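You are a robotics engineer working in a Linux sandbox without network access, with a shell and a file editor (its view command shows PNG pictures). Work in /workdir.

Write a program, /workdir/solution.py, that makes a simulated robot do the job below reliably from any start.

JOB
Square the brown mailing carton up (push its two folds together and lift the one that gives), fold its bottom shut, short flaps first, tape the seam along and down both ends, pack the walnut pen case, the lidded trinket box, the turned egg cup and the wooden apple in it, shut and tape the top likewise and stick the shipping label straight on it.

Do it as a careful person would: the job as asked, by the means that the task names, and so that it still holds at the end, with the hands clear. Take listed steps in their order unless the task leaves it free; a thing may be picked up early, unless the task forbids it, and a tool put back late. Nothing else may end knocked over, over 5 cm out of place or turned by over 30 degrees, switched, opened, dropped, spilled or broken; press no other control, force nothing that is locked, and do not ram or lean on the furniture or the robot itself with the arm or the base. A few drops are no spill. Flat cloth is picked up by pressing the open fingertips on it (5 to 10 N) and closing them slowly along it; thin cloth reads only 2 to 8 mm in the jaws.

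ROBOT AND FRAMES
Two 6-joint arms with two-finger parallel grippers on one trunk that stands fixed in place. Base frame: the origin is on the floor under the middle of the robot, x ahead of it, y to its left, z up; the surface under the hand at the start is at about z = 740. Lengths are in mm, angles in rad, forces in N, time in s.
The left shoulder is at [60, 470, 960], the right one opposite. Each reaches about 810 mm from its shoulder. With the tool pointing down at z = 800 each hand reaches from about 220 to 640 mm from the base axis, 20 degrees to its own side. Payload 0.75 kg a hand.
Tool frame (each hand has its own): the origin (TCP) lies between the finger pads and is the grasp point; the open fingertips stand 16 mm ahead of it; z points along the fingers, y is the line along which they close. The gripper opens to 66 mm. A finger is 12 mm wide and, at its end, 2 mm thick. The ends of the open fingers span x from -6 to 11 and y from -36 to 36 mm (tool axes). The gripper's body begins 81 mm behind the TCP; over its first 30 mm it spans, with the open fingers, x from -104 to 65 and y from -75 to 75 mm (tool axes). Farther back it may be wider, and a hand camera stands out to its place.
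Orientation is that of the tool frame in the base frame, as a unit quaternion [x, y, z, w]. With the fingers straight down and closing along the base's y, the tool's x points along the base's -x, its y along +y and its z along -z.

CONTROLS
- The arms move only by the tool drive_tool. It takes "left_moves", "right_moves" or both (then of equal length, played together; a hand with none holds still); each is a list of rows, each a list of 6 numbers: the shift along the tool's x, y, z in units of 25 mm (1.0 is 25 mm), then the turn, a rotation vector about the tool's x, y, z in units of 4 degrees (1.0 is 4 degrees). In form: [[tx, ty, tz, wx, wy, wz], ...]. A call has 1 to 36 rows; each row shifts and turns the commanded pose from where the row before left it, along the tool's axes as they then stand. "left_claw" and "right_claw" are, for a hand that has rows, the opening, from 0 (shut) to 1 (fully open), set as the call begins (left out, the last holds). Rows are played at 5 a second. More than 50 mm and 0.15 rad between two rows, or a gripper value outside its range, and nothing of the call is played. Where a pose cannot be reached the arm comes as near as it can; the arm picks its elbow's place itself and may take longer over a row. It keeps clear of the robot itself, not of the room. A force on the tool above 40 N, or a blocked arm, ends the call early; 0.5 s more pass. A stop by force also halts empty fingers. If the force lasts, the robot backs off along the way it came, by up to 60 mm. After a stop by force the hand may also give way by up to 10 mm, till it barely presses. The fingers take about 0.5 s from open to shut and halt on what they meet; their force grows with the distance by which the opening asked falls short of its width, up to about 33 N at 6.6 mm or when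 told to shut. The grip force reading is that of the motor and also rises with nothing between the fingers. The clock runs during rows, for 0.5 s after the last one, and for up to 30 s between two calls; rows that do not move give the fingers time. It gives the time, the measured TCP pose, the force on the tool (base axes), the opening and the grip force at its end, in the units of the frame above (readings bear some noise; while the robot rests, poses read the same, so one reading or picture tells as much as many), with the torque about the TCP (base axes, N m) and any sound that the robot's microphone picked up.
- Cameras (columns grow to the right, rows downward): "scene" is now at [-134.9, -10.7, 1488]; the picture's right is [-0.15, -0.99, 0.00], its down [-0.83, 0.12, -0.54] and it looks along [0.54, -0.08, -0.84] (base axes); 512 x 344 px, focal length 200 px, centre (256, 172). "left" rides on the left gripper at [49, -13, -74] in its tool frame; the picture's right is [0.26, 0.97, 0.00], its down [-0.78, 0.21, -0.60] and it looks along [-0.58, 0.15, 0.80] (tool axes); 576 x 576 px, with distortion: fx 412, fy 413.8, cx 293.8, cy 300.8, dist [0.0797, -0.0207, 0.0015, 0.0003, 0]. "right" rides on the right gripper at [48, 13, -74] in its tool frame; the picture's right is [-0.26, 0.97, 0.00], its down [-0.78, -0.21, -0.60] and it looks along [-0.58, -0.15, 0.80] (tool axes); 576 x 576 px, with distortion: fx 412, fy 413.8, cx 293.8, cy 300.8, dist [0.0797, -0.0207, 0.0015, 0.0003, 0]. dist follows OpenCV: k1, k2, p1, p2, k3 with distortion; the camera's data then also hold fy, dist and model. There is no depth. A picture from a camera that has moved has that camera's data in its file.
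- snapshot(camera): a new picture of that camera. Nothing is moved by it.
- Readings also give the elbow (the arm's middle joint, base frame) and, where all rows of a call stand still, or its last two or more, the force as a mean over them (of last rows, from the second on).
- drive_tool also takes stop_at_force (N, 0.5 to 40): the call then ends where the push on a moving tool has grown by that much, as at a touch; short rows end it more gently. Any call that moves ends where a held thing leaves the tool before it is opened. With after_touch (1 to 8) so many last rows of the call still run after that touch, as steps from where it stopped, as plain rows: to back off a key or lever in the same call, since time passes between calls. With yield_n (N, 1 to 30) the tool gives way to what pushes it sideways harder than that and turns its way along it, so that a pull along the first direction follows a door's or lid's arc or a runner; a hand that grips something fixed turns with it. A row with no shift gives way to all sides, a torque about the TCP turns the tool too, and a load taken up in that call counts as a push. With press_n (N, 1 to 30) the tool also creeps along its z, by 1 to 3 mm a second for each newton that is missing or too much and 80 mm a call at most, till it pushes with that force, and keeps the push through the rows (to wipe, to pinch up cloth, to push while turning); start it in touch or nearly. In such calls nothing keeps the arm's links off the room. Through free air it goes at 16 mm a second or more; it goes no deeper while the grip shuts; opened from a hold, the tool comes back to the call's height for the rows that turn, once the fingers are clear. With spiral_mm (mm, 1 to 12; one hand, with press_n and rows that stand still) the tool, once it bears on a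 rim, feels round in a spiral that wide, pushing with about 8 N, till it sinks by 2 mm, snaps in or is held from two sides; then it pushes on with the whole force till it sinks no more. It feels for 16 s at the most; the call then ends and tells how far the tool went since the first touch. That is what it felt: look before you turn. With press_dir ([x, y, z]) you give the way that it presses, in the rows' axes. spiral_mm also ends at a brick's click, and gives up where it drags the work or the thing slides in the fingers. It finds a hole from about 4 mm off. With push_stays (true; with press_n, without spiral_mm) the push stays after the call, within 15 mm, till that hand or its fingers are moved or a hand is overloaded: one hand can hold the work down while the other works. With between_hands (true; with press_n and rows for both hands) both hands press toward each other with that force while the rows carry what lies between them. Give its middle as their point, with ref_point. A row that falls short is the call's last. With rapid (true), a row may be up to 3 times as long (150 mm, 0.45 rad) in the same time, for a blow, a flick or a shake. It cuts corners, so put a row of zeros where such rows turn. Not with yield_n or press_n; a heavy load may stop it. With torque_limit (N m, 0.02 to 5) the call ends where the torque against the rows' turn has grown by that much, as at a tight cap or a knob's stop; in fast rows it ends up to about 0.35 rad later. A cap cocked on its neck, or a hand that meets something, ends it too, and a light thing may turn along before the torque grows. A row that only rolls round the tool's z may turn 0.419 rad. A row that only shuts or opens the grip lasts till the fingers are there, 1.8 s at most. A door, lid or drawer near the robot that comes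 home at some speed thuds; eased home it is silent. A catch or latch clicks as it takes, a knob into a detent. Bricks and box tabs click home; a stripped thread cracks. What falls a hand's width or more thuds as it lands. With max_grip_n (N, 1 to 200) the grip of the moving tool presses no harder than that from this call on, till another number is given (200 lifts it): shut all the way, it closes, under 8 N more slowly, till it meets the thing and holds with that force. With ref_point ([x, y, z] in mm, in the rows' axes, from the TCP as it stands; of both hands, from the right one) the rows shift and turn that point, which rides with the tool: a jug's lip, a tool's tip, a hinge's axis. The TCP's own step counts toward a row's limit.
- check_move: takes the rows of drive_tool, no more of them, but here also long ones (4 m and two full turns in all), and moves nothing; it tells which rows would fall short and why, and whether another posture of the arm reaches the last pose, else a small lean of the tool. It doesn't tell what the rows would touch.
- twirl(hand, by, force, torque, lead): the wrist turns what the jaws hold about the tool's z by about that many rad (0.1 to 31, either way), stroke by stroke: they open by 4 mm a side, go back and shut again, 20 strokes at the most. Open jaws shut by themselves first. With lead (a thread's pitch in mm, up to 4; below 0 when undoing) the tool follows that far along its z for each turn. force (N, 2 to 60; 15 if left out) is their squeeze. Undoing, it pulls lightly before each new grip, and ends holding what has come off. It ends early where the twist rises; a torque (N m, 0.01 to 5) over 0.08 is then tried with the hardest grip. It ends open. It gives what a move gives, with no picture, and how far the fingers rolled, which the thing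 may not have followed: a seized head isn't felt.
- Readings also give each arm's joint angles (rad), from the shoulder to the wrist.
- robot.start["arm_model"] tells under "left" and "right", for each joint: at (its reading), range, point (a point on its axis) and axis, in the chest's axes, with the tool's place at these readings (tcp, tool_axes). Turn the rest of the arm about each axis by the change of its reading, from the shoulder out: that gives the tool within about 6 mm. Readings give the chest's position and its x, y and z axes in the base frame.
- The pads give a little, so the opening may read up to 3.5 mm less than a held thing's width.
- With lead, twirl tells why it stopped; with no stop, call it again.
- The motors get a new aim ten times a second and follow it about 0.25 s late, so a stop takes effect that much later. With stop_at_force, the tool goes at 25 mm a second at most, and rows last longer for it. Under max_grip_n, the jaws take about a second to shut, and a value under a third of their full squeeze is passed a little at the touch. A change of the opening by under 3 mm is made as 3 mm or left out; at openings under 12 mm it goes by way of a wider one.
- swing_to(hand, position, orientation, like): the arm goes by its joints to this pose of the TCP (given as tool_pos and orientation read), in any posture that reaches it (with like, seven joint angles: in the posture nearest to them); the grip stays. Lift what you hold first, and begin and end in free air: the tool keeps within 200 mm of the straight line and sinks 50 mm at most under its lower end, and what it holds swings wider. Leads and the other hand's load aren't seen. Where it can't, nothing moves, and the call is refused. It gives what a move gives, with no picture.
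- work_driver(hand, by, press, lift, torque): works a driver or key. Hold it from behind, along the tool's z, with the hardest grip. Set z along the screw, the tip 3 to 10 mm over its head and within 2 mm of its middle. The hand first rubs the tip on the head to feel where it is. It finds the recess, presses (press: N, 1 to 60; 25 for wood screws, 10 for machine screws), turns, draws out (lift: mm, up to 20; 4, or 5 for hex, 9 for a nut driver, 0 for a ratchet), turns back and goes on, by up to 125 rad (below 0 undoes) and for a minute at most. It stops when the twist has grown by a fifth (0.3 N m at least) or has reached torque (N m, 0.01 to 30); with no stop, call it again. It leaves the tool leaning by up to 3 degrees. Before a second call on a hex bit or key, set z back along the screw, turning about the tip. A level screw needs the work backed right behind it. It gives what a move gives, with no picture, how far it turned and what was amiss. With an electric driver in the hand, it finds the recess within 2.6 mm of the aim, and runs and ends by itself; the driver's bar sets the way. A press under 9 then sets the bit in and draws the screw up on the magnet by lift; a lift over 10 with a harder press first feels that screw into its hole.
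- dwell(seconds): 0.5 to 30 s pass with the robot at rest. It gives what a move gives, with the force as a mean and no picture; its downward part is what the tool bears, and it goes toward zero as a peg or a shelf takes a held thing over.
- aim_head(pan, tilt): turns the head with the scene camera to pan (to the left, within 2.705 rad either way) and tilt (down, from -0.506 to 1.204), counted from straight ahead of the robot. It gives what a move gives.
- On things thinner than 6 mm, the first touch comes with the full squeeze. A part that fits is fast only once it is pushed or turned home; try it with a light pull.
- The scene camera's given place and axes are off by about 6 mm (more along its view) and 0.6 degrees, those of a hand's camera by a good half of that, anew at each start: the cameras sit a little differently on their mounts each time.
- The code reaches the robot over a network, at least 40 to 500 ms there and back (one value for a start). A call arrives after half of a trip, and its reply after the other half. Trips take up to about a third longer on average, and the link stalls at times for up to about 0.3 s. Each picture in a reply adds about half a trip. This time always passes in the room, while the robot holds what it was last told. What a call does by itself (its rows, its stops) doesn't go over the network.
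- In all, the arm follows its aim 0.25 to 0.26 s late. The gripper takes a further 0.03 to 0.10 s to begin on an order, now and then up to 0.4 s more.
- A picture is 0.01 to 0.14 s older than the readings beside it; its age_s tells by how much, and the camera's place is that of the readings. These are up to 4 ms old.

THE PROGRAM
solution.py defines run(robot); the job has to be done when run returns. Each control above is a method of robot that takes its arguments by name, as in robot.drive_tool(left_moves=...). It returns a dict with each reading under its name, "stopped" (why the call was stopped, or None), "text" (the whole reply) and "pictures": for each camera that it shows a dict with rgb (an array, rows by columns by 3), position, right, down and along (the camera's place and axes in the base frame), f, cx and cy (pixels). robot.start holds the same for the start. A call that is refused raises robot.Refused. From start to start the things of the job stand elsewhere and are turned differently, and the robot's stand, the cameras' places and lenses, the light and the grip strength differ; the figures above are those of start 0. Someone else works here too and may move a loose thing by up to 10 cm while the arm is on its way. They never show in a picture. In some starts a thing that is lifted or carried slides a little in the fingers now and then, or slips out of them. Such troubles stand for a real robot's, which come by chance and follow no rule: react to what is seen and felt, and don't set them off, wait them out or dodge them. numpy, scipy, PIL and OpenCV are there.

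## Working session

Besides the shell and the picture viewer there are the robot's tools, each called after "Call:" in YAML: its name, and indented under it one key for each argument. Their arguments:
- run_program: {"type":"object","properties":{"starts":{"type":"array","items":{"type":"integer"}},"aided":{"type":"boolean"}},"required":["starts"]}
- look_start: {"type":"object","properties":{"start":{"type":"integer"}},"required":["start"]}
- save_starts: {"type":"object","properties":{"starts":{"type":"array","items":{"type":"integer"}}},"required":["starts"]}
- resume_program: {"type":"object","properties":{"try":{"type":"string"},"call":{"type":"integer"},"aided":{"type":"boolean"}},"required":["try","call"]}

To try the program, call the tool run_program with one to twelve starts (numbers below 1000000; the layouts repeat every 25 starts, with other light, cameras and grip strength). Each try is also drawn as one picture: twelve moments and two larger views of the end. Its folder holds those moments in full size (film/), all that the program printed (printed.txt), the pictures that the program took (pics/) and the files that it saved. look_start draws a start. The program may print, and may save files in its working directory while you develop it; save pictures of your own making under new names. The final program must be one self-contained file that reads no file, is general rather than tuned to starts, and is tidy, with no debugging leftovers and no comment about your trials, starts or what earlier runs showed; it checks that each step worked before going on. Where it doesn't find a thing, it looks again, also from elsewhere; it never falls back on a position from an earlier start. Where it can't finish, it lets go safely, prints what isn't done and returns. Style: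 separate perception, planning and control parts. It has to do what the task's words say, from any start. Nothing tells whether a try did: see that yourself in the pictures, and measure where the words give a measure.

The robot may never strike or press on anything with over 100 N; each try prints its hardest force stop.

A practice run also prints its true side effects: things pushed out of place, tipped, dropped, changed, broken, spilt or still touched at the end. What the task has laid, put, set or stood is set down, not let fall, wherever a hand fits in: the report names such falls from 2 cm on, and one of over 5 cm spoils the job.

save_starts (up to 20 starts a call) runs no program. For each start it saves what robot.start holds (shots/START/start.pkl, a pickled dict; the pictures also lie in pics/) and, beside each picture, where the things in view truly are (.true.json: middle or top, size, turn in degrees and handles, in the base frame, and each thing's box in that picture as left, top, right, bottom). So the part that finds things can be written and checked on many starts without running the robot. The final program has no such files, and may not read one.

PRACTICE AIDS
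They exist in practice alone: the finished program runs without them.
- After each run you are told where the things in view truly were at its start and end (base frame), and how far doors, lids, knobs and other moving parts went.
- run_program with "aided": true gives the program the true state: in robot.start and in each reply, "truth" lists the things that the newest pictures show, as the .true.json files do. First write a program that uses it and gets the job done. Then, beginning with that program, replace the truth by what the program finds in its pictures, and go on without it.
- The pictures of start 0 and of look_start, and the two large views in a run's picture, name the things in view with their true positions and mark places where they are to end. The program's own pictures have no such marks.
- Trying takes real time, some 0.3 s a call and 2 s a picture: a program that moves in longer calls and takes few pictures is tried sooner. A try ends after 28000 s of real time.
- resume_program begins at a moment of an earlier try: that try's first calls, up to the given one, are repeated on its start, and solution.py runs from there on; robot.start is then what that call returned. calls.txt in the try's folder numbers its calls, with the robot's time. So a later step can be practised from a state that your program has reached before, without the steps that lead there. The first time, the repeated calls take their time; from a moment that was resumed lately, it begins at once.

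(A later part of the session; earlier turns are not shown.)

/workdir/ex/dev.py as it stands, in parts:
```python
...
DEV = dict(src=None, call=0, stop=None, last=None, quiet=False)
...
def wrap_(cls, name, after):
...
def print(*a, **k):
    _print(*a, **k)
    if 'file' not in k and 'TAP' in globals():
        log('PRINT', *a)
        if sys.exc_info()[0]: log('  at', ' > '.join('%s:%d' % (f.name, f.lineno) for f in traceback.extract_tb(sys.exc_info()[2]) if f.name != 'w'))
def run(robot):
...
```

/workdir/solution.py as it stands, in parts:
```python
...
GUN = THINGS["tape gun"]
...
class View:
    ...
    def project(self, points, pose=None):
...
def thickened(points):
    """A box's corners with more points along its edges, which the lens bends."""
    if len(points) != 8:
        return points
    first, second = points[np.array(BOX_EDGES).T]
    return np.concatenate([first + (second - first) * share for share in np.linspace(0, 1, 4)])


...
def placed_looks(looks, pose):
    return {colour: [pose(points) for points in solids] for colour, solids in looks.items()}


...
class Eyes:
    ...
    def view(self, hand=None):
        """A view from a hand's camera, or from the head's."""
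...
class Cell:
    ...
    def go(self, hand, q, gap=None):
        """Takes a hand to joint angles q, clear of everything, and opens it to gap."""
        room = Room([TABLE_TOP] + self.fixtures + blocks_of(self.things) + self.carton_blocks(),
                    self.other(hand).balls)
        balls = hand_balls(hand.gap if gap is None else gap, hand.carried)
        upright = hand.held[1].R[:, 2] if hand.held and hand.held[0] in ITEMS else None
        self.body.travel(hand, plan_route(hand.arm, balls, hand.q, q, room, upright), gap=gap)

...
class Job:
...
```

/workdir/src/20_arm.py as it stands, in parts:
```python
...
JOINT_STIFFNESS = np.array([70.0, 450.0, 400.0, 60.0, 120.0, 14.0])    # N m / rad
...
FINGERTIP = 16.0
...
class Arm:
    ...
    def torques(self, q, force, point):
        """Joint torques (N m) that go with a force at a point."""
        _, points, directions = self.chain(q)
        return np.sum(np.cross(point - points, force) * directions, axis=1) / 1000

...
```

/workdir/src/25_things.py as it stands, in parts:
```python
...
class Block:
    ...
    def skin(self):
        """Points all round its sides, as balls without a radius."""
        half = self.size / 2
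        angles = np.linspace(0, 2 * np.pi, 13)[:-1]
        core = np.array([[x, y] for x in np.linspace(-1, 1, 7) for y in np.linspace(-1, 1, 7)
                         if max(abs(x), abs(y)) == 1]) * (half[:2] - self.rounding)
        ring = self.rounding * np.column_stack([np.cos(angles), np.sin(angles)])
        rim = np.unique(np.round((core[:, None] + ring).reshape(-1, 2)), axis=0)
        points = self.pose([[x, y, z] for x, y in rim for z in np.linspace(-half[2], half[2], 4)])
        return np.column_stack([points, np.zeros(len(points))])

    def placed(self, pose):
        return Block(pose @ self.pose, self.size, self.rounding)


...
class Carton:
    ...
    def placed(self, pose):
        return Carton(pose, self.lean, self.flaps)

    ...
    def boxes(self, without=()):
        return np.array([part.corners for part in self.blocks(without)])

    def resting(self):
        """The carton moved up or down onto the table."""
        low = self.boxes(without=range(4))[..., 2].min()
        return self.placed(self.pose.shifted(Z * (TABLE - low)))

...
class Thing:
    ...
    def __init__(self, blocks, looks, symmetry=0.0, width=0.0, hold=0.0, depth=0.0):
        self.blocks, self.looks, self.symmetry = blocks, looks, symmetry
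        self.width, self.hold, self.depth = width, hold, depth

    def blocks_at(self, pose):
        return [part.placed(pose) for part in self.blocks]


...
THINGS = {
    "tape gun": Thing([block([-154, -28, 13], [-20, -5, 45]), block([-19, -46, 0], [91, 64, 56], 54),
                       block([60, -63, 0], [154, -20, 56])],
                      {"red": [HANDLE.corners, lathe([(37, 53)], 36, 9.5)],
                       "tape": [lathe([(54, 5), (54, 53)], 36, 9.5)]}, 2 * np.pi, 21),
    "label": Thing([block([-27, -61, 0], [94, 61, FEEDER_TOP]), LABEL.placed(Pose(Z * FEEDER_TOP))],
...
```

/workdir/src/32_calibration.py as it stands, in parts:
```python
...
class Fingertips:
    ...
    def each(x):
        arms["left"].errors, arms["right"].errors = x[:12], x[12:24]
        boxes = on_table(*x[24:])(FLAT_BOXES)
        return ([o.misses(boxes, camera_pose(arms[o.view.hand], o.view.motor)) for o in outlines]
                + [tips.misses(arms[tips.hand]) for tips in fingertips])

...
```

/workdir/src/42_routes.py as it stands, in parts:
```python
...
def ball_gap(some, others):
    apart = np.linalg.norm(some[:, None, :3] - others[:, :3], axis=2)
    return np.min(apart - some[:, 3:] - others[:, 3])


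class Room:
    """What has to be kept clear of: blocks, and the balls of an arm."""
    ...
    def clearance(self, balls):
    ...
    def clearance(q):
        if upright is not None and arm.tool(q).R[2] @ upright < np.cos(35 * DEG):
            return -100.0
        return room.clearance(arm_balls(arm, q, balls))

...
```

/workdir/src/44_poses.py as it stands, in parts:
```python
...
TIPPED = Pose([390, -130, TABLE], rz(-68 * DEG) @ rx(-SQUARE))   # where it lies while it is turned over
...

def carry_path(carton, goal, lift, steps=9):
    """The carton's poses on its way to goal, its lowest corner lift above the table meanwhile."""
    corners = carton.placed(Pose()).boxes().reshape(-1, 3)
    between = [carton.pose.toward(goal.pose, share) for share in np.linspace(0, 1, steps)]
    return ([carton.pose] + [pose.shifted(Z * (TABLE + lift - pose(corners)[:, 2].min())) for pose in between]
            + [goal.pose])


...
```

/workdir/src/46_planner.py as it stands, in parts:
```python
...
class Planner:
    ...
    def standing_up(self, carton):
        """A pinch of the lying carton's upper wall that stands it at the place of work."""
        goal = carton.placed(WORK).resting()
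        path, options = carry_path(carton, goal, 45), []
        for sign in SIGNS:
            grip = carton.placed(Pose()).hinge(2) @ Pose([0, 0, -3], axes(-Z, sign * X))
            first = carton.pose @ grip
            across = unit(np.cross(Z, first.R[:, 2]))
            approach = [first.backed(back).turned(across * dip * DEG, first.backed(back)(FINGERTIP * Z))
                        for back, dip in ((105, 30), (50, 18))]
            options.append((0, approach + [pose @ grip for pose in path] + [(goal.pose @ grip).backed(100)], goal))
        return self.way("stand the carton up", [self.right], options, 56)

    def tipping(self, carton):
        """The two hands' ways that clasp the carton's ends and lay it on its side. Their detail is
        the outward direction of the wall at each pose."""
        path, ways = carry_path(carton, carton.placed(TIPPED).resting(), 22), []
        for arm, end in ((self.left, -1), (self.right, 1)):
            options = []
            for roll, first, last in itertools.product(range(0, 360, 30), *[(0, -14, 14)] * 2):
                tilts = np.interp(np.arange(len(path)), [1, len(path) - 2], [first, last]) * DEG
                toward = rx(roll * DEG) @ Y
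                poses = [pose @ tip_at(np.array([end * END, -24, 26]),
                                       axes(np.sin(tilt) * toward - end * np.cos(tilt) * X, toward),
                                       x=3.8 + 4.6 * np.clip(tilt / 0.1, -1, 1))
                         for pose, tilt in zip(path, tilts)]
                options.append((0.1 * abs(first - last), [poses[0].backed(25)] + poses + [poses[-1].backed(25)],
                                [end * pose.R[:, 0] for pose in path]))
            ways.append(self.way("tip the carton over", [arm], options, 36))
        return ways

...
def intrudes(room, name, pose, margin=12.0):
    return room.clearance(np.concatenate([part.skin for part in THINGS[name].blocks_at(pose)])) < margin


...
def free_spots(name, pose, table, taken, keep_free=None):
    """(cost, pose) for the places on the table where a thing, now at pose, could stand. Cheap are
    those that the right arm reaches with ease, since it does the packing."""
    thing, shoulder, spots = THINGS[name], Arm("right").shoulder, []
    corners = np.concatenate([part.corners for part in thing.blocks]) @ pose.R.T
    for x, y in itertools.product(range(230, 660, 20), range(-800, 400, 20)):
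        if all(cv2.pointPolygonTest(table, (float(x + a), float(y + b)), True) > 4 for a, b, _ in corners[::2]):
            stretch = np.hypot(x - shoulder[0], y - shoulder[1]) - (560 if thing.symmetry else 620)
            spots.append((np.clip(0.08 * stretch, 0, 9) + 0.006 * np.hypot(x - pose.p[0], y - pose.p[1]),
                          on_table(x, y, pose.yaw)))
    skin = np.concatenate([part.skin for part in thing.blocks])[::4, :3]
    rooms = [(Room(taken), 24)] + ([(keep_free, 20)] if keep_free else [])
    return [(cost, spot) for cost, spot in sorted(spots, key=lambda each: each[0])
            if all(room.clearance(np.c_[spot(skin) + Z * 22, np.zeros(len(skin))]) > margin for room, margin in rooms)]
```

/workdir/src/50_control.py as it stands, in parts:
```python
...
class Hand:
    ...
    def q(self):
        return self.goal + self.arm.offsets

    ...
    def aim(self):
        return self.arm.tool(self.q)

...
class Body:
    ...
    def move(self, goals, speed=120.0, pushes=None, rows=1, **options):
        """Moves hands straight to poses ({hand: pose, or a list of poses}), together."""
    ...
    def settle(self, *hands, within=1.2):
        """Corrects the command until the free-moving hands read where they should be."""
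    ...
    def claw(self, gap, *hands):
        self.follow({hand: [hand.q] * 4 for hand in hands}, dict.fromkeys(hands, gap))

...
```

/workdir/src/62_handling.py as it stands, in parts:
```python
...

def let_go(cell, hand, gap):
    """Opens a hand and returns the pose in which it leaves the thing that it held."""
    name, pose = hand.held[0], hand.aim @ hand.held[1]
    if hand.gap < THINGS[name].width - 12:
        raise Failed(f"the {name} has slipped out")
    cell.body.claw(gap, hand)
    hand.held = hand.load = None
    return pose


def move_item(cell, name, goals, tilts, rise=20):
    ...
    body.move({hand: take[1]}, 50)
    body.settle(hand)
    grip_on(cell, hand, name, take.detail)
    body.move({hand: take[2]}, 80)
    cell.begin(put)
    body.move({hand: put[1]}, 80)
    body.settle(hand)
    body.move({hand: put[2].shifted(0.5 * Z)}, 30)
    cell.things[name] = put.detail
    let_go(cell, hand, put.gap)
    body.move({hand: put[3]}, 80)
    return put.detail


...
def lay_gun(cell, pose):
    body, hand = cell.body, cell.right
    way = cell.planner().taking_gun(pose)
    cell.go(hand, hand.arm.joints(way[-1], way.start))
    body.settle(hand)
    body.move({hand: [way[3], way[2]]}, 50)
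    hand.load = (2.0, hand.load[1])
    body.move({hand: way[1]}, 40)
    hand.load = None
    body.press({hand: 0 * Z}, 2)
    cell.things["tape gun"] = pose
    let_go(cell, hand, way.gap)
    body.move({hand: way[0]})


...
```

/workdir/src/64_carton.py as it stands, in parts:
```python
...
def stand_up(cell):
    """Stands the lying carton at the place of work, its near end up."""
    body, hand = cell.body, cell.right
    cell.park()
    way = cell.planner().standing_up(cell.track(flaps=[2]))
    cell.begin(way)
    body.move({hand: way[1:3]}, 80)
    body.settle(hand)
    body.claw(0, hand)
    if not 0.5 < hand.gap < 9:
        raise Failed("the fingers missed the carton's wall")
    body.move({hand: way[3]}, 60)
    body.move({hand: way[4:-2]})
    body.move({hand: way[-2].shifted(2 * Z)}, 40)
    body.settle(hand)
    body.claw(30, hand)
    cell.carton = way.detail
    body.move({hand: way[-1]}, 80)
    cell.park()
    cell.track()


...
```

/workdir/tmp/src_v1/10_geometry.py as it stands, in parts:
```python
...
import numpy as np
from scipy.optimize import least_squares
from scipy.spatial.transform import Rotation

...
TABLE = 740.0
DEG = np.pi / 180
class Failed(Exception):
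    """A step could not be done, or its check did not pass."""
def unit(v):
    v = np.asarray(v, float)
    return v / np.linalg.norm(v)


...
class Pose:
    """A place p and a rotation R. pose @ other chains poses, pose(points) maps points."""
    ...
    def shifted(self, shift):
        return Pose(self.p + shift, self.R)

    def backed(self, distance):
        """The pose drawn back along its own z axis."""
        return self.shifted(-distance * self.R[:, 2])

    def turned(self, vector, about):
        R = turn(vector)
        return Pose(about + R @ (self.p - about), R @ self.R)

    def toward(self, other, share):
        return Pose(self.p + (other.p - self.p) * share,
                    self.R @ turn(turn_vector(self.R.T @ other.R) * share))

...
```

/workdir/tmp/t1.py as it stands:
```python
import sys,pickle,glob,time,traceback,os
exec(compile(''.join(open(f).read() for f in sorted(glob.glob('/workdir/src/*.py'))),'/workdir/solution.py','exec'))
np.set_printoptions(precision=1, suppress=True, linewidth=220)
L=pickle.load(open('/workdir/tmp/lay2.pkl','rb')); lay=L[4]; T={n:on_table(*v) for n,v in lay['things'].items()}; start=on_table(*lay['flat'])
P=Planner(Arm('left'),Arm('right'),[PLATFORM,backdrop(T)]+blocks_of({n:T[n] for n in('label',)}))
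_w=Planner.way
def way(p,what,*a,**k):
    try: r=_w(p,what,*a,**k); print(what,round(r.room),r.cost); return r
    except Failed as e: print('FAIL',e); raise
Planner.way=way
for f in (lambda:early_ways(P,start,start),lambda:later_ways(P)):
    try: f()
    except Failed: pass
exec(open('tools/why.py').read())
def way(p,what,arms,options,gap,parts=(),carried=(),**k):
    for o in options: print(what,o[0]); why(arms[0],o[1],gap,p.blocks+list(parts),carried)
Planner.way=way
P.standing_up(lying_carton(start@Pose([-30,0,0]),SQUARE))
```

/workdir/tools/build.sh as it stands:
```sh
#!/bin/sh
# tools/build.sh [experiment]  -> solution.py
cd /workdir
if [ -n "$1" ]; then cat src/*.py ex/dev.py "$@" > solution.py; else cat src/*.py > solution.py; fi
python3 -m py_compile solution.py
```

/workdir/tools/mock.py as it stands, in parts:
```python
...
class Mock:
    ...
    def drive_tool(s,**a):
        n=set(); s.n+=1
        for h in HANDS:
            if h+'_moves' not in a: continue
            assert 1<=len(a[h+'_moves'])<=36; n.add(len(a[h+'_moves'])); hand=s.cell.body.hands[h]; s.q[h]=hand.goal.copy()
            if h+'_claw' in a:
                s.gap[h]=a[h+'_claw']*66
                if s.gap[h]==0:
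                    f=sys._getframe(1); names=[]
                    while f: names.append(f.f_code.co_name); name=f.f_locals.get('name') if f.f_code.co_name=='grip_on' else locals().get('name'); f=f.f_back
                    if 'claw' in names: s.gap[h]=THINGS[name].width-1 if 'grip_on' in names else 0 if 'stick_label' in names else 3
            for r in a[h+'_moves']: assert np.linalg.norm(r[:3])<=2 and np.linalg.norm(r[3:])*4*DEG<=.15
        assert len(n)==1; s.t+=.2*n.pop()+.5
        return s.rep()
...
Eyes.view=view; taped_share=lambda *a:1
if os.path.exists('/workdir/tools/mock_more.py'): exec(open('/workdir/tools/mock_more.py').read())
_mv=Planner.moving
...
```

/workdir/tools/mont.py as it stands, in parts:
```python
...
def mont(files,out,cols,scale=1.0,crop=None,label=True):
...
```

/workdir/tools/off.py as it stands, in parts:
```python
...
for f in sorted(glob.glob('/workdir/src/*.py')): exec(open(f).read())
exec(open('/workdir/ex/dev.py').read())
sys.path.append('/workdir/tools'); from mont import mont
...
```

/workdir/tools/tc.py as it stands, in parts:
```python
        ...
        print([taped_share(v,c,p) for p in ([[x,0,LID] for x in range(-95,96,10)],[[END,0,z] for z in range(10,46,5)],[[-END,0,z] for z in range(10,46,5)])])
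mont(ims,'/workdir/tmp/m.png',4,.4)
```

```bash
cd /workdir && python3 - <<'E'
import re
def sub(f,a,b,n=1):
    s=open(f).read(); assert s.count(a)>=1,(f,a); assert n==0 or s.count(a)==n,(f,a,s.count(a)); open(f,'w').write(s.replace(a,b))
open('tools/ed.py','w').write('''def sub(f,a,b,n=1):
    import glob
    f=glob.glob('/workdir/src/%s*'%f)[0] if f[0].isdigit() else f
    s=open(f).read(); assert s.count(a)>=1,('missing',f,a); assert n==0 or s.count(a)==n,(f,a,s.count(a)); open(f,'w').write(s.replace(a,b))
''')
sub('src/44_poses.py','''def carry_path(carton, goal, lift, steps=9):
    """The carton's poses on its way to goal, its lowest corner lift above the table meanwhile."""
    corners = carton.placed(Pose()).boxes().reshape(-1, 3)
    between = [carton.pose.toward(goal.pose, share) for share in np.linspace(0, 1, steps)]
    return ([carton.pose] + [pose.shifted(Z * (TABLE + lift - pose(corners)[:, 2].min())) for pose in between]
            + [goal.pose])
''','''def carry_path(carton, goal, lifts):
    """The carton's poses on its way to goal, its lowest corner lifts above the table meanwhile."""
    corners = carton.placed(Pose()).boxes().reshape(-1, 3)
    between = [carton.pose.toward(goal.pose, share) for share in np.linspace(0, 1, len(lifts))]
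    return ([carton.pose] + [pose.shifted(Z * (TABLE + lift - pose(corners)[:, 2].min()))
                             for pose, lift in zip(between, lifts)] + [goal.pose])


def drawn_back(pose, stages, axis):
    """The pose drawn back and leant about its fingertips, for each of stages (distance, lean)."""
    return [pose.backed(back).turned(axis * lean * DEG, pose.backed(back)(FINGERTIP * Z)) for back, lean in stages]
''')
sub('src/46_planner.py','''carry_path(carton, goal, 45), []''','''carry_path(carton, goal, [45, 45, 45, 42, 38, 32, 26, 20, 16]), []''')
sub('src/46_planner.py','''            first = carton.pose @ grip
            across = unit(np.cross(Z, first.R[:, 2]))
            approach = [first.backed(back).turned(across * dip * DEG, first.backed(back)(FINGERTIP * Z))
                        for back, dip in ((105, 30), (50, 18))]
            options.append((0, approach + [pose @ grip for pose in path] + [(goal.pose @ grip).backed(100)], goal))
''','''            poses = (drawn_back(carton.pose @ grip, ((105, 30), (50, 18)), -carton.pose.R[:, 0])
                     + [pose @ grip for pose in path]
                     + drawn_back(goal.pose @ grip, ((50, 10), (105, 25)), goal.pose.R[:, 0]))
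            options.append((0, poses, goal))
''')
sub('src/46_planner.py','carton.placed(TIPPED).resting(), 22)','carton.placed(TIPPED).resting(), [22] * 9)')
sub('src/64_carton.py','''    body.move({hand: way[4:-2]})
    body.move({hand: way[-2].shifted(2 * Z)}, 40)
    body.settle(hand)
    body.claw(30, hand)
    cell.carton = way.detail
    body.move({hand: way[-1]}, 80)''','''    body.move({hand: way[4:-3]})
    body.move({hand: way[-3].shifted(2 * Z)}, 40)
    body.settle(hand)
    body.claw(44, hand)
    cell.carton = way.detail
    body.move({hand: way[-2:]}, 80)''')
E
python3 tmp/t1.py | tail -16;  export OMP_NUM_THREADS=1 OPENBLAS_NUM_THREADS=1; tools/build.sh; time python3 tools/mock.py -v 4
```

```text
stand the carton up 0
q[ 1.5  0.3  2.1 -1.3  1.1  0.8] sp175 blk0 ball5 37 low127
q[ 1.4  0.5  2.1 -1.5  1.2  0.9] sp151 blk0 ball27 19 low102
q[ 1.3  0.7  2.  -1.8  1.5  1.1] sp109 blk0 ball36 19 low65
q[ 1.3  0.5  2.  -1.8  1.4  1. ] sp136 blk0 ball36 64 low110
q[ 1.3  0.3  2.  -1.7  1.2  0.7] sp170 blk0 ball22 105 low163
q[ 1.2  0.2  2.  -1.5  1.   0.4] sp161 blk0 ball22 146 low210
q[ 1.1  0.2  1.8 -1.2  0.8 -0.1] sp147 blk0 ball22 182 low247
q[ 1.1  0.2  1.6 -0.8  0.9 -0.5] sp130 blk0 ball22 211 low273
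q[ 1.   0.3  1.5 -0.5  1.  -0.9] sp110 blk0 ball37 207 low287
q[ 1.   0.4  1.2 -0.3  1.2 -1.1] sp88 blk0 ball37 198 low284
q[ 0.9  0.6  1.  -0.1  1.4 -1.3] sp63 blk0 ball37 183 low269
q[ 0.9  0.9  0.6 -0.   1.6 -1.4] sp25 blk3 ball9 151 low243
q[ 0.9  0.9  0.7 -0.   1.6 -1.4] sp31 blk3 ball10 141 low236
q[ 0.9  0.7  0.9 -0.   1.4 -1.4] sp56 blk3 ball9 179 low265
q[ 0.9  0.4  1.2 -0.1  1.1 -1.4] sp83 blk0 ball37 199 low285
LAYOUT 4
   look round calls 1 t3 cpu 0
   workplace [ 405. -150.] as is ['trinket box', 'apple', 'egg cup'] 1s
   moving [('right', 13, [514.0, 12.0], 20), ('right', 26, [570.0, -120.0], 20)] 0.2s
   moving [('right', 13, [514.0, 12.0], 20), ('right', 26, [570.0, -120.0], 20)] 0.2s
   HIT right trinket box -31 claw:1702<let_go:1904
   moving [('left', 60, [360.0, 170.0], 0), ('left', 60, [310.0, 100.0], 0)] 0.0s
   moving [('left', 60, [360.0, 170.0], 0), ('left', 60, [310.0, 100.0], 0)] 0.0s
   HIT left apple -30 claw:1702<let_go:1904
   moving [('right', 16, [420.0, 12.0], 10), ('right', 16, [590.0, -220.0], 10)] 0.1s
   moving [('right', 16, [420.0, 12.0], 10), ('right', 16, [590.0, -220.0], 10)] 0.1s
   HIT right egg cup -29 claw:1702<let_go:1904
   workplace [ 405. -150.] as is ['apple'] 0s
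   moving [('left', 60, [310.0, 100.0], 0), ('left', 60, [310.0, 100.0], 0)] 0.0s
   moving [('left', 60, [310.0, 100.0], 0), ('left', 60, [310.0, 100.0], 0)] 0.0s
   workplace [ 405. -150.] as is ['apple'] 0s
   moving [('left', 60, [310.0, 100.0], 0), ('left', 60, [310.0, 100.0], 0)] 0.0s
   moving [('left', 60, [310.0, 100.0], 0), ('left', 60, [310.0, 100.0], 0)] 0.0s
   workplace [ 405. -150.] as is ['apple'] 0s
   moving [('left', 60, [310.0, 100.0], 0), ('left', 60, [310.0, 100.0], 0)] 0.0s
   moving [('left', 60, [310.0, 100.0], 0), ('left', 60, [310.0, 100.0], 0)] 0.0s
  FAILED make room : the table doesn't come clear @ make_room:2447
real	0m5.186s
user	0m5.066s
sys	0m0.116s
```

```bash
cd /workdir && python3 - <<'E'
exec(open('tools/ed.py').read())
sub('25','''        self.width, self.hold, self.depth = width, hold, depth
''','''        self.width, self.hold, self.depth = width, hold, depth
        self.skin = np.concatenate([part.skin for part in blocks])
''')
sub('25','''        """Points all round its sides, as balls without a radius."""''','''        """Points all round its sides."""''')
sub('25','''        points = self.pose([[x, y, z] for x, y in rim for z in np.linspace(-half[2], half[2], 4)])
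        return np.column_stack([points, np.zeros(len(points))])
''','''        return self.pose([[x, y, z] for x, y in rim for z in (-half[2], 0, half[2])])
''')
sub('46','''    return room.clearance(np.concatenate([part.skin for part in THINGS[name].blocks_at(pose)])) < margin
''','''    return room.clearance(np.pad(pose(THINGS[name].skin), ((0, 0), (0, 1)))) < margin
''')
sub('46','''    skin = np.concatenate([part.skin for part in thing.blocks])[::4, :3]
    rooms = [(Room(taken), 24)] + ([(keep_free, 20)] if keep_free else [])
    return [(cost, spot) for cost, spot in sorted(spots, key=lambda each: each[0])
            if all(room.clearance(np.c_[spot(skin) + Z * 22, np.zeros(len(skin))]) > margin for room, margin in rooms)]
''','''    rooms = [(Room(taken), 24)] + ([(keep_free, 20)] if keep_free else [])
    return [(cost, spot) for cost, spot in sorted(spots, key=lambda each: each[0])
            if not any(intrudes(room, name, spot, margin) for room, margin in rooms)]
''')
sub('42','''    apart = np.linalg.norm(some[:, None, :3] - others[:, :3], axis=2)
    return np.min(apart - some[:, 3:] - others[:, 3])
''','''    return np.min(cdist(some[:, :3], others[:, :3]) - some[:, 3:] - others[:, 3])
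''')
sub('10','from scipy.optimize import least_squares\n','from scipy.spatial.distance import cdist\n')
sub('62','''def let_go(cell, hand, gap):
    """Opens a hand and returns the pose in which it leaves the thing that it held."""
    name, pose = hand.held[0], hand.aim @ hand.held[1]
    if hand.gap < THINGS[name].width - 12:
        raise Failed(f"the {name} has slipped out")
    cell.body.claw(gap, hand)
    hand.held = hand.load = None
    return pose
''','''def let_go(cell, hand, gap, pose):
    """Opens a hand, which leaves the thing that it held at pose."""
    name = hand.held[0]
    if hand.gap < THINGS[name].width - 12:
        raise Failed(f"the {name} has slipped out")
    cell.body.claw(gap, hand)
    hand.held = hand.load = None
    cell.things[name] = pose
''')
sub('62','''    cell.things[name] = put.detail
    let_go(cell, hand, put.gap)
''','''    let_go(cell, hand, put.gap, put.detail)
''')
sub('62','''    cell.things["tape gun"] = pose
    let_go(cell, hand, way.gap)
''','''    let_go(cell, hand, way.gap, pose)
''')
E
grep -n least_squares src/*; export OMP_NUM_THREADS=1 OPENBLAS_NUM_THREADS=1; tools/build.sh; time python3 tools/mock.py -v 4
```

```text
LAYOUT 4
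   look round calls 1 t3 cpu 0
   workplace [ 405. -150.] as is ['trinket box', 'apple', 'egg cup'] 1s
   moving [('right', 13, [514.0, 12.0], 20), ('right', 26, [590.0, -120.0], 20)] 0.2s
   moving [('right', 13, [514.0, 12.0], 20), ('right', 26, [590.0, -120.0], 20)] 0.2s
   moving [('right', 15, [360.0, 170.0], 40), ('right', 33, [630.0, -340.0], 40)] 0.1s
   moving [('right', 15, [360.0, 170.0], 40), ('right', 33, [630.0, -340.0], 40)] 0.1s
   moving [('right', 16, [420.0, 12.0], 10), ('right', 32, [570.0, -420.0], 10)] 0.1s
   moving [('right', 16, [420.0, 12.0], 10), ('right', 32, [570.0, -420.0], 10)] 0.1s
   workplace [ 405. -150.] as is [] 0s
   make room calls 35 t71 cpu 3
   square the carton up calls 61 t127 cpu 0
   stand it bottom up calls 70 t149 cpu 0
   fold the bottom shut calls 150 t258 cpu 1
  FAILED tape the bottom : the roller doesn't get over the edge @ tape:2449 > run_tape:2309
real	0m4.983s
user	0m4.913s
sys	0m0.068s
```

```bash
cd /workdir && python3 - <<'E'
exec(open('tools/ed.py').read())
sub('tools/mock.py','''s.q[h]=hand.goal.copy()
''','''s.q[h]=hand.goal.copy()
            if hand.point.any() and abs(hand.push[2]-2)<1e-6: s.q[h]+=hand.arm.torques(hand.q,hand.push*[1,1,0],hand.aim(hand.point))/JOINT_STIFFNESS
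''')
E
export OMP_NUM_THREADS=1 OPENBLAS_NUM_THREADS=1; time python3 tools/mock.py -v 4 | tail -n +14
```

```text
   fold the bottom shut calls 150 t258 cpu 1
   tape the bottom calls 224 t402 cpu 1
   tip the carton over calls 239 t443 cpu 1
   stand it upright calls 248 t465 cpu 0
   spread the flaps calls 272 t508 cpu 0
   moving None 0.0s
   moving None 0.0s
   HIT right pen case -2 rake:1954<pack:1988
   moving [('right', 27, [544.0, -269.0], 0), ('right', 3, [359.0, -81.0], 0)] 0.1s
   moving [('right', 27, [544.0, -269.0], 0), ('right', 3, [359.0, -81.0], 0)] 0.1s
   pack the pen case calls 300 t555 cpu 1
   moving [('right', 16, [590.0, -120.0], 20), ('right', 12, [398.0, -46.0], 20)] 0.0s
   moving [('right', 16, [590.0, -120.0], 20), ('right', 12, [398.0, -46.0], 20)] 0.0s
   pack the trinket box calls 312 t581 cpu 0
   moving [('right', 26, [570.0, -420.0], 8), ('right', 13, [383.0, -108.0], 8)] 0.1s
   moving [('right', 26, [570.0, -420.0], 8), ('right', 13, [383.0, -108.0], 8)] 0.1s
   pack the egg cup calls 324 t609 cpu 0
   moving [('right', 33, [630.0, -340.0], 14), ('right', 7, [337.0, -56.0], 14)] 0.1s
   moving [('right', 33, [630.0, -340.0], 14), ('right', 7, [337.0, -56.0], 14)] 0.1s
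   pack the apple calls 336 t638 cpu 0
   raise the flaps calls 363 t686 cpu 0
   fold the top shut calls 448 t800 cpu 1
   tape the top calls 522 t946 cpu 1
   stick the label on calls 555 t1017 cpu 0
  OK calls 555 pics 65 t 1017 cpu 11
real	0m10.954s
user	0m10.896s
sys	0m0.056s
```

```bash
cd /workdir && cat > tools/go.sh <<'E'
#!/bin/sh
# tools/go.sh "python for DEV" : builds solution.py with the harness
cd /workdir; cat src/*.py ex/dev.py > solution.py; echo "DEV.update($1)" >> solution.py; [ -n "$2" ] && cat $2 >> solution.py; python3 -m py_compile solution.py
E
chmod +x tools/go.sh; cat >> ex/dev.py <<'E'
_recover = Job.recover
def recover(job, *a):
    if DEV.get('once'): print('failed at call', TAP.n); raise Ended
    return _recover(job, *a)
Job.recover = recover
E
tools/go.sh "once=True"; export OMP_NUM_THREADS=1 OPENBLAS_NUM_THREADS=1; (nohup python3 tools/mock.py > tmp/mock_all.txt 2>&1 &)
```

```text
(no output)
```

Call:
run_program:
  starts: [4]
  aided: true

```text
start 4: the program ran to its end; ended at 486 s after 264 calls; force stops 0; side effects: order carton back bottom is still touched; order carton front bottom is still touched; picture: runs/051_start4/film.png
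truly, at the start (base frame, mm): brown mailing carton middle [405.0, -150.0, 742.0], turned -90.0 degrees; walnut pen case middle [667.0, -227.0, 753.0], turned -71.0 degrees; brown mailing carton inside top [360.0, -150.0, 813.0], turned -90.0 degrees; lidded trinket box middle [514.0, 12.0, 761.0], turned -66.0 degrees; turned egg cup middle [420.0, 12.0, 761.0], turned 89.0 degrees; wooden apple middle [360.0, 170.0, 760.0], turned -154.0 degrees; shipping label middle [598.0, 80.0, 815.0], turned -90.0 degrees; brown mailing carton front bottom flap middle [319.0, -150.0, 742.0], turned to 0.0 degrees (shut 90.0, open 0.0); brown mailing carton back bottom flap middle [319.0, -290.0, 751.0], turned to 0.0 degrees (shut 90.0, open 0.0); brown mailing carton back wall middle [405.0, -290.0, 751.0], turned to 178.0 degrees (shut 90.0, open 0.0); brown mailing carton left bottom flap middle [323.0, -115.0, 748.0], turned to 0.0 degrees (shut 90.0, open 0.0); brown mailing carton left wall middle [405.0, -115.0, 748.0], turned to 2.0 degrees (shut 90.0, open 0.0); brown mailing carton front top flap middle [491.0, -150.0, 742.0], turned to 0.0 degrees (shut 90.0, open 0.0); brown mailing carton back top flap middle [491.0, -290.0, 751.0], turned to 0.0 degrees (shut 90.0, open 0.0); brown mailing carton left top flap middle [487.0, -115.0, 748.0], turned to 0.0 degrees (shut 90.0, open 0.0); red tape gun middle [434.0, -526.0, 769.0], turned 10.0 degrees
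truly, at the end (base frame, mm): brown mailing carton middle [304.0, -142.0, 861.0], turned -42.0 degrees; walnut pen case middle [667.0, -227.0, 753.0], turned -71.0 degrees; turned egg cup middle [599.0, -244.0, 761.0], turned 29.0 degrees; wooden apple middle [287.0, 160.0, 760.0], turned -154.0 degrees; brown mailing carton left bottom flap middle [299.0, -41.0, 908.0], turned to 90.0 degrees (shut 90.0, open 0.0); brown mailing carton front bottom flap middle [327.0, -116.0, 912.0], turned to 90.3 degrees (shut 90.0, open 0.0); brown mailing carton left wall middle [272.0, -17.0, 861.0], turned to 89.9 degrees (shut 90.0, open 0.0); brown mailing carton back bottom flap middle [376.0, -62.0, 912.0], turned to 90.3 degrees (shut 90.0, open 0.0); brown mailing carton back wall middle [399.0, -35.0, 861.0], turned to 90.1 degrees (shut 90.0, open 0.0); brown mailing carton left top flap middle [272.0, -17.0, 779.0], turned to -0.0 degrees (shut 90.0, open 0.0); brown mailing carton front top flap middle [304.0, -142.0, 775.0], turned to 1.0 degrees (shut 90.0, open 0.0); brown mailing carton back top flap middle [399.0, -35.0, 775.0], turned to 0.2 degrees (shut 90.0, open 0.0); red tape gun middle [434.0, -526.0, 769.0], turned 10.0 degrees; label feeder middle [631.0, 80.0, 777.0], turned -90.0 degrees
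truly, parts that move: brown mailing carton front bottom flap turns from 90 (shut) to 0 (open) degrees: 0 at the start, 0 to 90.3 on the way, 90.3 at the end; brown mailing carton back bottom flap turns from 90 (shut) to 0 (open) degrees: 0 at the start, 0 to 90.3 on the way, 90.3 at the end; brown mailing carton back wall turns from 90 (shut) to 0 (open) degrees: 178 at the start, 45 to 178 on the way, 90.1 at the end; brown mailing carton left bottom flap turns from 90 (shut) to 0 (open) degrees: 0 at the start, -0.2 to 101 on the way, 90 at the end; brown mailing carton left wall turns from 90 (shut) to 0 (open) degrees: 2 at the start, 2 to 135 on the way, 89.9 at the end; brown mailing carton front top flap turns from 90 (shut) to 0 (open) degrees: 0 at the start, -1.4 to 5.6 on the way, 1 at the end; brown mailing carton back top flap turns from 90 (shut) to 0 (open) degrees: 0 at the start, -0.5 to 7.5 on the way, 0.2 at the end; brown mailing carton left top flap turns from 90 (shut) to 0 (open) degrees: 0 at the start, 0 to 0 on the way, -0 at the end
Trouble with the step 'tape the bottom': the tape gun isn't where it was.
failed at call 264
ended at call 264
```

```bash
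cd /workdir; grep -v '^[0-9]* t[0-9]' runs/051*/log.txt | grep -v 'snap \(left\|right\) ' | cut -c1-210
```

```text
0 STEP 0 look round t0
3 snap scene bbf=0 btf=0 bw=178
38 CALMISS [0.3, 0.4, 0.6, 0.3, 0.4, 0.5, 0.4, 0.4, 0.2, 0.5, 0.5, 0.3, 0.3, 0.3, 0.3, 0.4, 1.3, 0.4]
40 snap scene bbf=0 btf=0 bw=178
40 CAL [ 413.7 -149.   740. ] -89.30605144651263 W [8.7 1.  0. ] 0.6939485534873729 [ 0.9 -0.5  5. ] [[252.0, 199.99993896484375], [252.0, -679.9999389648438], [891.9998779296875, -679.9999389648438], [891.9998
40 CAL left [-0.8  0.2 -0.3  0.3  0.1  2.4] [ 2.3 -0.2 -9.4]
40 CAL right [ 0.7  0.5 -0.8 -1.  -2.3 -1.2] [-1.4 -0.9  2.9]
41 snap scene bbf=0 btf=0 bw=178
42 snap scene bbf=0 btf=0 bw=178
42 SIGHT tape gun None True [ 447.3 -523.3] 10 err [0.1 1.3] -0.5 age 0 0.1s
42 SIGHT label None True [603.3  81.9] 0 err [-0.6 -1.4] -0.4 age 0 0.1s
42 SIGHT trinket box None True [522.1  13.9] 0 err [ 1.4 -0.5] 0.0 age 0 0.0s
42 SIGHT apple None True [369.8 172. ] 0 err [5.  1.6] 0.0 age 0 0.0s
42 SIGHT pen case None True [ 681.  -227.1] -62 err [ 4.5 -4.3] 8.2 age 0 0.1s
42 SIGHT egg cup None True [424.3  13.5] 0 err [-2.4  0.3] 0.0 age 0 0.0s
42 STEP 1 make room t95
43 snap scene bbf=0 btf=0 bw=178
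43 TRACK make_room:2429<do:2461 [ 414.3 -218.9  745.9] yaw -89.9 lean 2.0 [0. 0. 0. 0.] err [-0.2  0.  -0.6] spread 0.7 yaw -0.6 0.1s
44 snap scene bbf=0 btf=0 bw=178
44 SIGHT tape gun None True [ 447.1 -523.4] 10 err [-0.2  1.2] -0.5 age 0 0.1s
44 SIGHT label None True [603.4  82. ] 1 err [-0.5 -1.3] 0.3 age 0 0.0s
44 SIGHT trinket box None True [521.   13.3] 0 err [ 0.3 -1.1] 0.0 age 0 0.0s
44 SIGHT apple None True [369.4 172.1] 0 err [4.6 1.6] 0.0 age 0 0.0s
44 SIGHT pen case None True [ 680.9 -227. ] -63 err [ 4.3 -4.2] 7.7 age 0 0.0s
44 SIGHT egg cup None True [424.5  13. ] 0 err [-2.2 -0.2] 0.0 age 0 0.0s
44 WORKPLACE (array([ 414.1, -149. ,  740. ]), ['trinket box', 'apple', 'egg cup']) 0.9s
44 MOVING [('right', 16, array([521. ,  13.3]), 30), ('right', 19, array([ 590., -140.]), 30)] 0.2s
46 SIGHT trinket box right True [521.7  14. ] 0 err [ 1.  -0.3] 0.0 age 0 0.0s
46 MOVING [('right', 16, array([521.7,  14. ]), 30), ('right', 19, array([ 590., -140.]), 30)] 0.2s
66 MOVING [('left', 60, array([369.4, 172.1]), 0), ('left', 41, array([290., 160.]), 0)] 0.0s
69 SIGHT apple left True [362.6 171.4] 0 err [-2.2  0.9] 0.0 age 0 0.0s
69 MOVING [('left', 60, array([362.6, 171.4]), 0), ('left', 41, array([290., 160.]), 0)] 0.0s
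88 MOVING [('right', 28, array([424.5,  13. ]), 10), ('right', 15, array([ 610., -240.]), 10)] 0.1s
91 SIGHT egg cup right True [427.   13.2] 0 err [0.3 0. ] 0.0 age 0 0.0s
91 MOVING [('right', 25, array([427. ,  13.2]), 10), ('right', 15, array([ 610., -240.]), 10)] 0.1s
109 snap scene bbf=0 btf=0 bw=178
109 TRACK make_room:2429<do:2461 [ 414.3 -218.8  745.9] yaw -89.9 lean 2.0 [0. 0. 0. 0.] err [ 0.1  0.1 -0.6] spread 1.0 yaw -0.6 0.1s
110 snap scene bbf=0 btf=0 bw=178
110 SIGHT tape gun None True [ 447.2 -523.4] 10 err [0.  1.2] -0.4 age 0 0.1s
110 SIGHT label None True [603.4  81.9] 0 err [-0.4 -1.4] -0.2 age 0 0.0s
110 SIGHT trinket box None True [ 589.5 -140.5] 150 err [ 0.9 -1.7] 0.0 age 0 0.0s
110 SIGHT apple None True [296.  161.2] 0 err [4.1 1.6] 0.0 age 0 0.0s
110 SIGHT pen case None True [ 676.7 -223. ] -64 err [ 0.1 -0.2] 6.0 age 0 0.0s
110 SIGHT egg cup None True [ 602.4 -239.8] 120 err [-6.4  0.8] 0.0 age 0 0.0s
110 WORKPLACE (array([ 414.1, -148.9,  740. ]), []) 0.4s
110 STEP 2 square the carton up t210
111 snap scene bbf=0 btf=0 bw=178
111 TRACK square_up:2125<do:2461 [ 414.3 -218.9  745.9] yaw -89.9 lean 2.0 [0. 0. 0. 0.] err [-0.2  0.  -0.6] spread 0.7 yaw -0.6 0.1s
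111 WAY stop the left fold room 46 cost 0 left
111 WAY lift the right fold room 13 cost 0 right
114 snap scene bbf=0 btf=0 bw=178 fbf=0 ftf=0 lbf=0 ltf=0 lw=2
116 TRACK open_out:2067<square_up:2126 [ 414.1 -218.3  745.9] yaw -89.6 lean 2.0 [0. 0. 0. 0.] err [-0.4  0.6 -0.4] spread 0.6 yaw -0.3 0.2s
116 WAY stop the left fold room 46 cost 0 left
116 WAY lift the right fold room 13 cost 0 right
146 snap scene bbf=0 bw=88 rbf=-0 rtf=-0 rw=92
146 TRACK overfold:2119<square_up:2131 [ 422.5 -129.3  813.4] yaw -88.4 lean 91.2 [0. 0. 0. 0.] err [ 1.3  1.8 -0.4] spread 1.3 yaw -0.1 0.1s
146 STEP 3 stand it bottom up t290
147 snap scene bbf=0 bw=88 rbf=-0 rtf=-0 rw=92
147 TRACK stand_up:2148<do:2461 [ 422.5 -129.5  813.4] yaw -88.2 lean 91.4 [ 0.  0. -6.  0.] err [ 1.4  1.8 -0.3] spread 0.8 yaw 0.1 0.1s
147 WAY stand the carton up room 19 cost 0 right
165 snap scene fbf=1 rbf=-0 rw=88
165 TRACK stand_up:2163<do:2461 [368.2 -74.  861.8] yaw -43.9 lean 91.4 [ 0.  0. -6.  0.] err [ 6.7 -3.4  0.8] spread 7.2 yaw 4.4 0.1s
165 STEP 4 fold the bottom shut t324
166 snap scene fbf=1 rbf=-0 rw=88
166 TRACK fold_flaps:2227<do:2461 [368.6 -73.6 861.8] yaw -44.6 lean 91.4 [6. 0. 3. 0.] err [ 7.1 -3.   0.8] spread 6.6 yaw 3.7 0.1s
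166 WAY fold the near short flap room 7 cost 0 left
166 WAY fold the far short flap room 9 cost 0 right
197 snap scene bbf=0 btf=2 bw=91 fbf=1 ftf=-0 lbf=100 ltf=-0 lw=89 rbf=97 rw=89
197 TRACK fold_flaps:2236<do:2461 [369.8 -69.8 861.8] yaw -43.3 lean 91.4 [ 6. 98.  3. 98.] err [-0.2  2.2  0.8] spread 3.8 yaw 1.0 0.1s
197 WAY pinch the long flap room 44 cost 0 left
213 snap scene bbf=61 btf=1 bw=92 fbf=2 lbf=87 ltf=-0 lw=88 rbf=89 rw=88
213 TRACK fold_flaps:2247<do:2461 [357.4 -78.9 861.8] yaw -43.8 lean 91.4 [ 6. 88. 62. 88.] err [ 1.8  2.5 -0.2] spread 4.3 yaw 1.5 0.1s
213 WAY fold the long flap room 41 cost 0 right
234 snap scene bbf=36 btf=1 bw=89 fbf=50 ftf=2 lbf=86 ltf=-0 lw=91 rbf=87 rw=91
234 TRACK fold_flaps:2257<do:2461 [373.3 -79.5 861.8] yaw -42.2 lean 91.4 [50. 88. 38. 88.] err [ 2.  -0.5  0.8] spread 2.0 yaw 1.1 0.1s
234 WAY press the long flap room 28 cost 0 left
248 STEP 5 tape the bottom t458
249 snap scene bbf=47 btf=-0 bw=90 fbf=49 ftf=2 lbf=87 ltf=-0 lw=90 rbf=87 rw=90
249 TRACK hold_shut:2267<tape:2447 [362.2 -88.9 861.8] yaw -41.0 lean 91.4 [50. 88. 48. 88.] err [ 3.3 -0.8  0.8] spread 1.6 yaw 0.3 0.1s
249 WAY hold the flaps down room 55 cost 0 left
260 snap scene bbf=90 btf=0 bw=90 fbf=90 ftf=1 lbf=90 ltf=-0 lw=90 rbf=90 rtf=0 rw=90
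260 SIGHT tape gun None True [ 447.4 -523.3] 10 err [0.2 1.3] -0.5 age 94 0.1s
260 WAY take the tape gun room 29 cost 0 right
262 SIGHT tape gun right False [ 447.4 -523.3] 10  0.1s
264 snap scene bbf=90 btf=0 bw=90 fbf=90 ftf=1 lbf=90 ltf=-0 lw=90
264 SIGHT tape gun None True [ 447.  -523.2] 10 err [-0.2  1.3] -0.4 age 0 0.1s
264 PRINT Trouble with the step 'tape the bottom': the tape gun isn't where it was.
264   at do:2461 > tape:2448 > take_gun:1997 > look_closely:1864
264 PRINT failed at call 264
264   at do:2461 > tape:2448 > take_gun:1997 > look_closely:1864
264 PRINT ended at call 264
```

```bash
cd /workdir && cat tmp/mock_all.txt | cut -c1-220
```

```text
LAYOUT 0
  FAILED make room : there is no place to square the carton up @ make_room:2431 > plan_workplace:73 > plan_workplace:1489
LAYOUT 1
   workplace [ 393.1 -179.7] as is ['trinket box', 'apple'] 0s
   workplace [ 393.1 -179.7] as is [] 0s
  FAILED pack the pen case : there is no room or reach to draw the item nearer @ <lambda>:2412 > pack:1988 > rake:1948 > raking:1426 > way:1217
LAYOUT 2
   workplace [ 365. -170.]  ['apple', 'egg cup'] 1s
   workplace [ 365. -170.] as is [] 0s
   HIT right pen case 0 rake:1954<pack:1988
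  FAILED stick the label on : there is no room or reach to move the label @ <lambda>:2416 > stick_label:2360 > labelling:1388
LAYOUT 3
   workplace [440. -70.]  ['trinket box', 'apple', 'pen case', 'egg cup'] 1s
  FAILED make room : there is no way to put the pen case aside @ make_room:2439
LAYOUT 4
   workplace [ 405. -150.] as is ['trinket box', 'apple', 'egg cup'] 1s
   workplace [ 405. -150.] as is [] 0s
   HIT right pen case -2 rake:1954<pack:1988
  OK calls 555 pics 65 t 1017 cpu 10
LAYOUT 5
   workplace [ 365. -190.]  ['trinket box', 'apple'] 1s
   workplace [ 365. -190.] as is [] 0s
  FAILED stick the label on : there is no room or reach to move the label @ <lambda>:2416 > stick_label:2360 > labelling:1388
LAYOUT 6
   workplace [ 405. -150.] as is ['trinket box', 'egg cup'] 1s
   workplace [ 405. -150.] as is [] 0s
  OK calls 555 pics 66 t 1037 cpu 10
LAYOUT 7
   workplace [365. -90.]  ['trinket box', 'apple', 'egg cup'] 1s
   workplace [365. -90.] as is [] 0s
  FAILED tape the top : the right arm finds no clear way to [ 500. -224.  969.] @ <lambda>:2415 > tape:2449 > run_tape:2285 > begin:1775 > go:1770 > plan_route:1044
LAYOUT 8
   workplace [ 380. -110.]  ['trinket box', 'apple', 'egg cup'] 1s
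   workplace [ 380. -110.] as is [] 0s
  FAILED stick the label on : there is no room or reach to move the label @ <lambda>:2416 > stick_label:2360 > labelling:1388
LAYOUT 9
   workplace [ 352.8 -176.9] as is ['trinket box', 'apple', 'egg cup'] 1s
   workplace [ 352.8 -176.9] as is [] 0s
   HIT right fixture -1 stand_up:2150<<module>:79
  FAILED stick the label on : there is no room or reach to move the label @ <lambda>:2416 > stick_label:2360 > labelling:1388
LAYOUT 10
   workplace [380. -90.]  ['trinket box', 'apple'] 1s
   workplace [380. -90.] as is [] 0s
  FAILED pack the pen case : there is no room or reach to draw the item nearer @ <lambda>:2412 > pack:1988 > rake:1948 > raking:1426 > way:1217
LAYOUT 11
   workplace [ 440. -230.]  ['trinket box', 'pen case', 'egg cup'] 1s
   workplace [ 440. -230.] as is [] 0s
  FAILED pack the apple : the apple can't be brought to the carton @ <lambda>:2412 > pack:1989
LAYOUT 12
   workplace [403.5 -98.3] as is ['apple', 'egg cup'] 0s
   workplace [403.5 -98.3] as is [] 0s
  FAILED tape the bottom : there is no room or reach to take the tape gun @ tape:2448 > take_gun:1996 > taking_gun:1357 > way:1217
LAYOUT 13
   workplace [ 380. -130.]  ['trinket box', 'apple', 'egg cup'] 1s
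   workplace [ 380. -130.] as is [] 0s
  FAILED pack the pen case : there is no room or reach to draw the item nearer @ <lambda>:2412 > pack:1988 > rake:1948 > raking:1426 > way:1217
LAYOUT 14
   workplace [ 406.9 -146.4] as is ['apple', 'egg cup'] 0s
   workplace [ 406.9 -146.4] as is [] 0s
  FAILED tape the bottom : there is no room or reach to take the tape gun @ tape:2448 > take_gun:1996 > taking_gun:1357 > way:1217
LAYOUT 15
   workplace [ 395. -150.]  ['trinket box', 'apple'] 1s
   workplace [ 395. -150.] as is [] 0s
  FAILED pack the pen case : there is no room or reach to draw the item nearer @ <lambda>:2412 > pack:1988 > rake:1948 > raking:1426 > way:1217
LAYOUT 16
   workplace [ 410. -230.]  ['trinket box', 'apple', 'egg cup'] 1s
   workplace [ 410. -230.] as is [] 1s
  FAILED pack the egg cup : the egg cup can't be brought to the carton @ <lambda>:2412 > pack:1989
LAYOUT 17
   workplace [ 410. -130.]  ['trinket box', 'apple'] 1s
   workplace [ 410. -130.] as is [] 1s
  OK calls 547 pics 64 t 996 cpu 12
LAYOUT 18
   workplace [ 371.8 -153.9] as is ['trinket box', 'pen case', 'egg cup'] 1s
   workplace [ 371.8 -153.9] as is [] 1s
  OK calls 565 pics 67 t 1056 cpu 15
LAYOUT 19
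   workplace [ 425. -110.]  ['tape gun', 'egg cup'] 3s
  FAILED make room : there is no room or reach to take the tape gun @ make_room:2437 > <genexpr>:2437 > put_aside:2033 > take_gun:1996 > taking_gun:1357 > way:1217
LAYOUT 20
   workplace [ 405. -150.] as is ['apple', 'egg cup'] 0s
   workplace [ 405. -150.] as is [] 0s
  FAILED pack the pen case : the right arm finds no clear way to [367. -89. 908.] @ <lambda>:2412 > pack:1981 > move_item:1935 > begin:1775 > go:1770 > plan_route:1044
LAYOUT 21
   workplace [ 389.7 -125.5] as is ['apple', 'egg cup'] 0s
   workplace [ 389.7 -125.5] as is [] 1s
  FAILED pack the pen case : there is no room or reach to draw the item nearer @ <lambda>:2412 > pack:1988 > rake:1948 > raking:1426 > way:1217
LAYOUT 22
   workplace [ 395. -230.]  ['tape gun', 'trinket box', 'apple', 'pen case', 'egg cup'] 2s
  FAILED make room : there is no way to put the tape gun aside @ make_room:2439
LAYOUT 23
   workplace [ 365. -130.]  ['apple', 'pen case', 'egg cup'] 1s
   workplace [ 365. -130.] as is [] 0s
  FAILED stick the label on : there is no room or reach to move the label @ <lambda>:2416 > stick_label:2360 > labelling:1388
LAYOUT 24
   workplace [ 405. -150.] as is ['trinket box', 'apple', 'egg cup'] 0s
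   HIT left label -4 move_item:1934<put_aside:2027
   HIT left label -4 begin:1775<move_item:1935
   workplace [ 405. -150.] as is [] 0s
  OK calls 552 pics 64 t 1023 cpu 10
```

```bash
cd /workdir && cat > tools/rp.py <<'E'
"""offline replay: exec this, then replay(run, call[, frm]) -> JOB, VIEWS{n: view}, STATE{n: (things, carton)}. old=True uses the run's own code"""
import glob,os,sys,copy
os.makedirs('/workdir/tmp/rp',exist_ok=True); os.chdir('/workdir/tmp/rp'); sys.path.append('/workdir/tools'); from mont import mont
SRC=os.environ.get('OLD')
exec(compile(open(glob.glob('/workdir/runs/%03d_*/solution.py'%int(SRC))[0]).read().split('\nDEV.update')[0] if SRC else ''.join(open(f).read() for f in sorted(glob.glob('/workdir/src/*.py'))+['/workdir/ex/dev.py']),'/workdir/solution.py','exec'))
VIEWS,STATE={},{}
def _v(r,t,e,*a): VIEWS[TAP.n]=r; STATE[TAP.n]=(dict(JOB.cell.things),copy.deepcopy(JOB.cell.carton),dict(TAP.T)) if 'JOB' in globals() else None
wrap_(Eyes,'view',_v)
class Dead:
    class Refused(Exception): pass
    def __getattr__(s,k): raise Ended
def replay(src,call,frm=None):
    DEV.update(src=src,call=call,frm=call if frm is None else frm); run(Dead())
def draw(view,solids=(),col=(0,255,0),im=None,hidden=True,crop=None,z=None):
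    z=z or (1 if view.hand else 3)
    if im is None:
        im=(255*(view.rgb[...,::-1]/255.)**.7).astype(np.uint8).copy()
        if hidden: im[view.hidden>0,2]=np.minimum(im[view.hidden>0,2].astype(int)+40,255)
        im=cv2.resize(im,None,fx=z,fy=z,interpolation=cv2.INTER_CUBIC)
    for s in solids:
        if np.min((s-view.pose.p)@view.pose.R[:,2])>20: cv2.polylines(im,[cv2.convexHull((((view.project(thickened(s))+.5)*z-.5)*8).astype(np.int32))],True,col,1,cv2.LINE_AA,3)
    return im
def around(im,view,p,r,z=None):
    z=z or (1 if view.hand else 3); u,v=(view.project(p)*z).astype(int); im=cv2.copyMakeBorder(im,r,r,r,r,0); return im[v:v+2*r,u:u+2*r]
def out(ims,cols=3,scale=1): mont(ims,'/workdir/tmp/m.png',cols,scale)
E
cat > tmp/t2.py <<'E'
exec(open('/workdir/tools/rp.py').read())
replay(51,264,146)
v=VIEWS[262]; P=STATE[262][0]['tape gun']; a=draw(v,sum(placed_looks(GUN.looks,P).values(),[]))
ims=[a]
for n in (166,):
    v=VIEWS[n]; c=STATE[197][1]; c=STATE[n][1]; ims.append(around(draw(v,c.boxes(),z=6),v,c.pose.p,288,6)); ims.append(around(draw(v,[],z=6),v,c.pose.p,288,6))
out(ims,3,.9)
E
python3 tmp/t2.py
```

```text
Trouble with the step 'tape the bottom': the tape gun isn't where it was.
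ended at call 264
```

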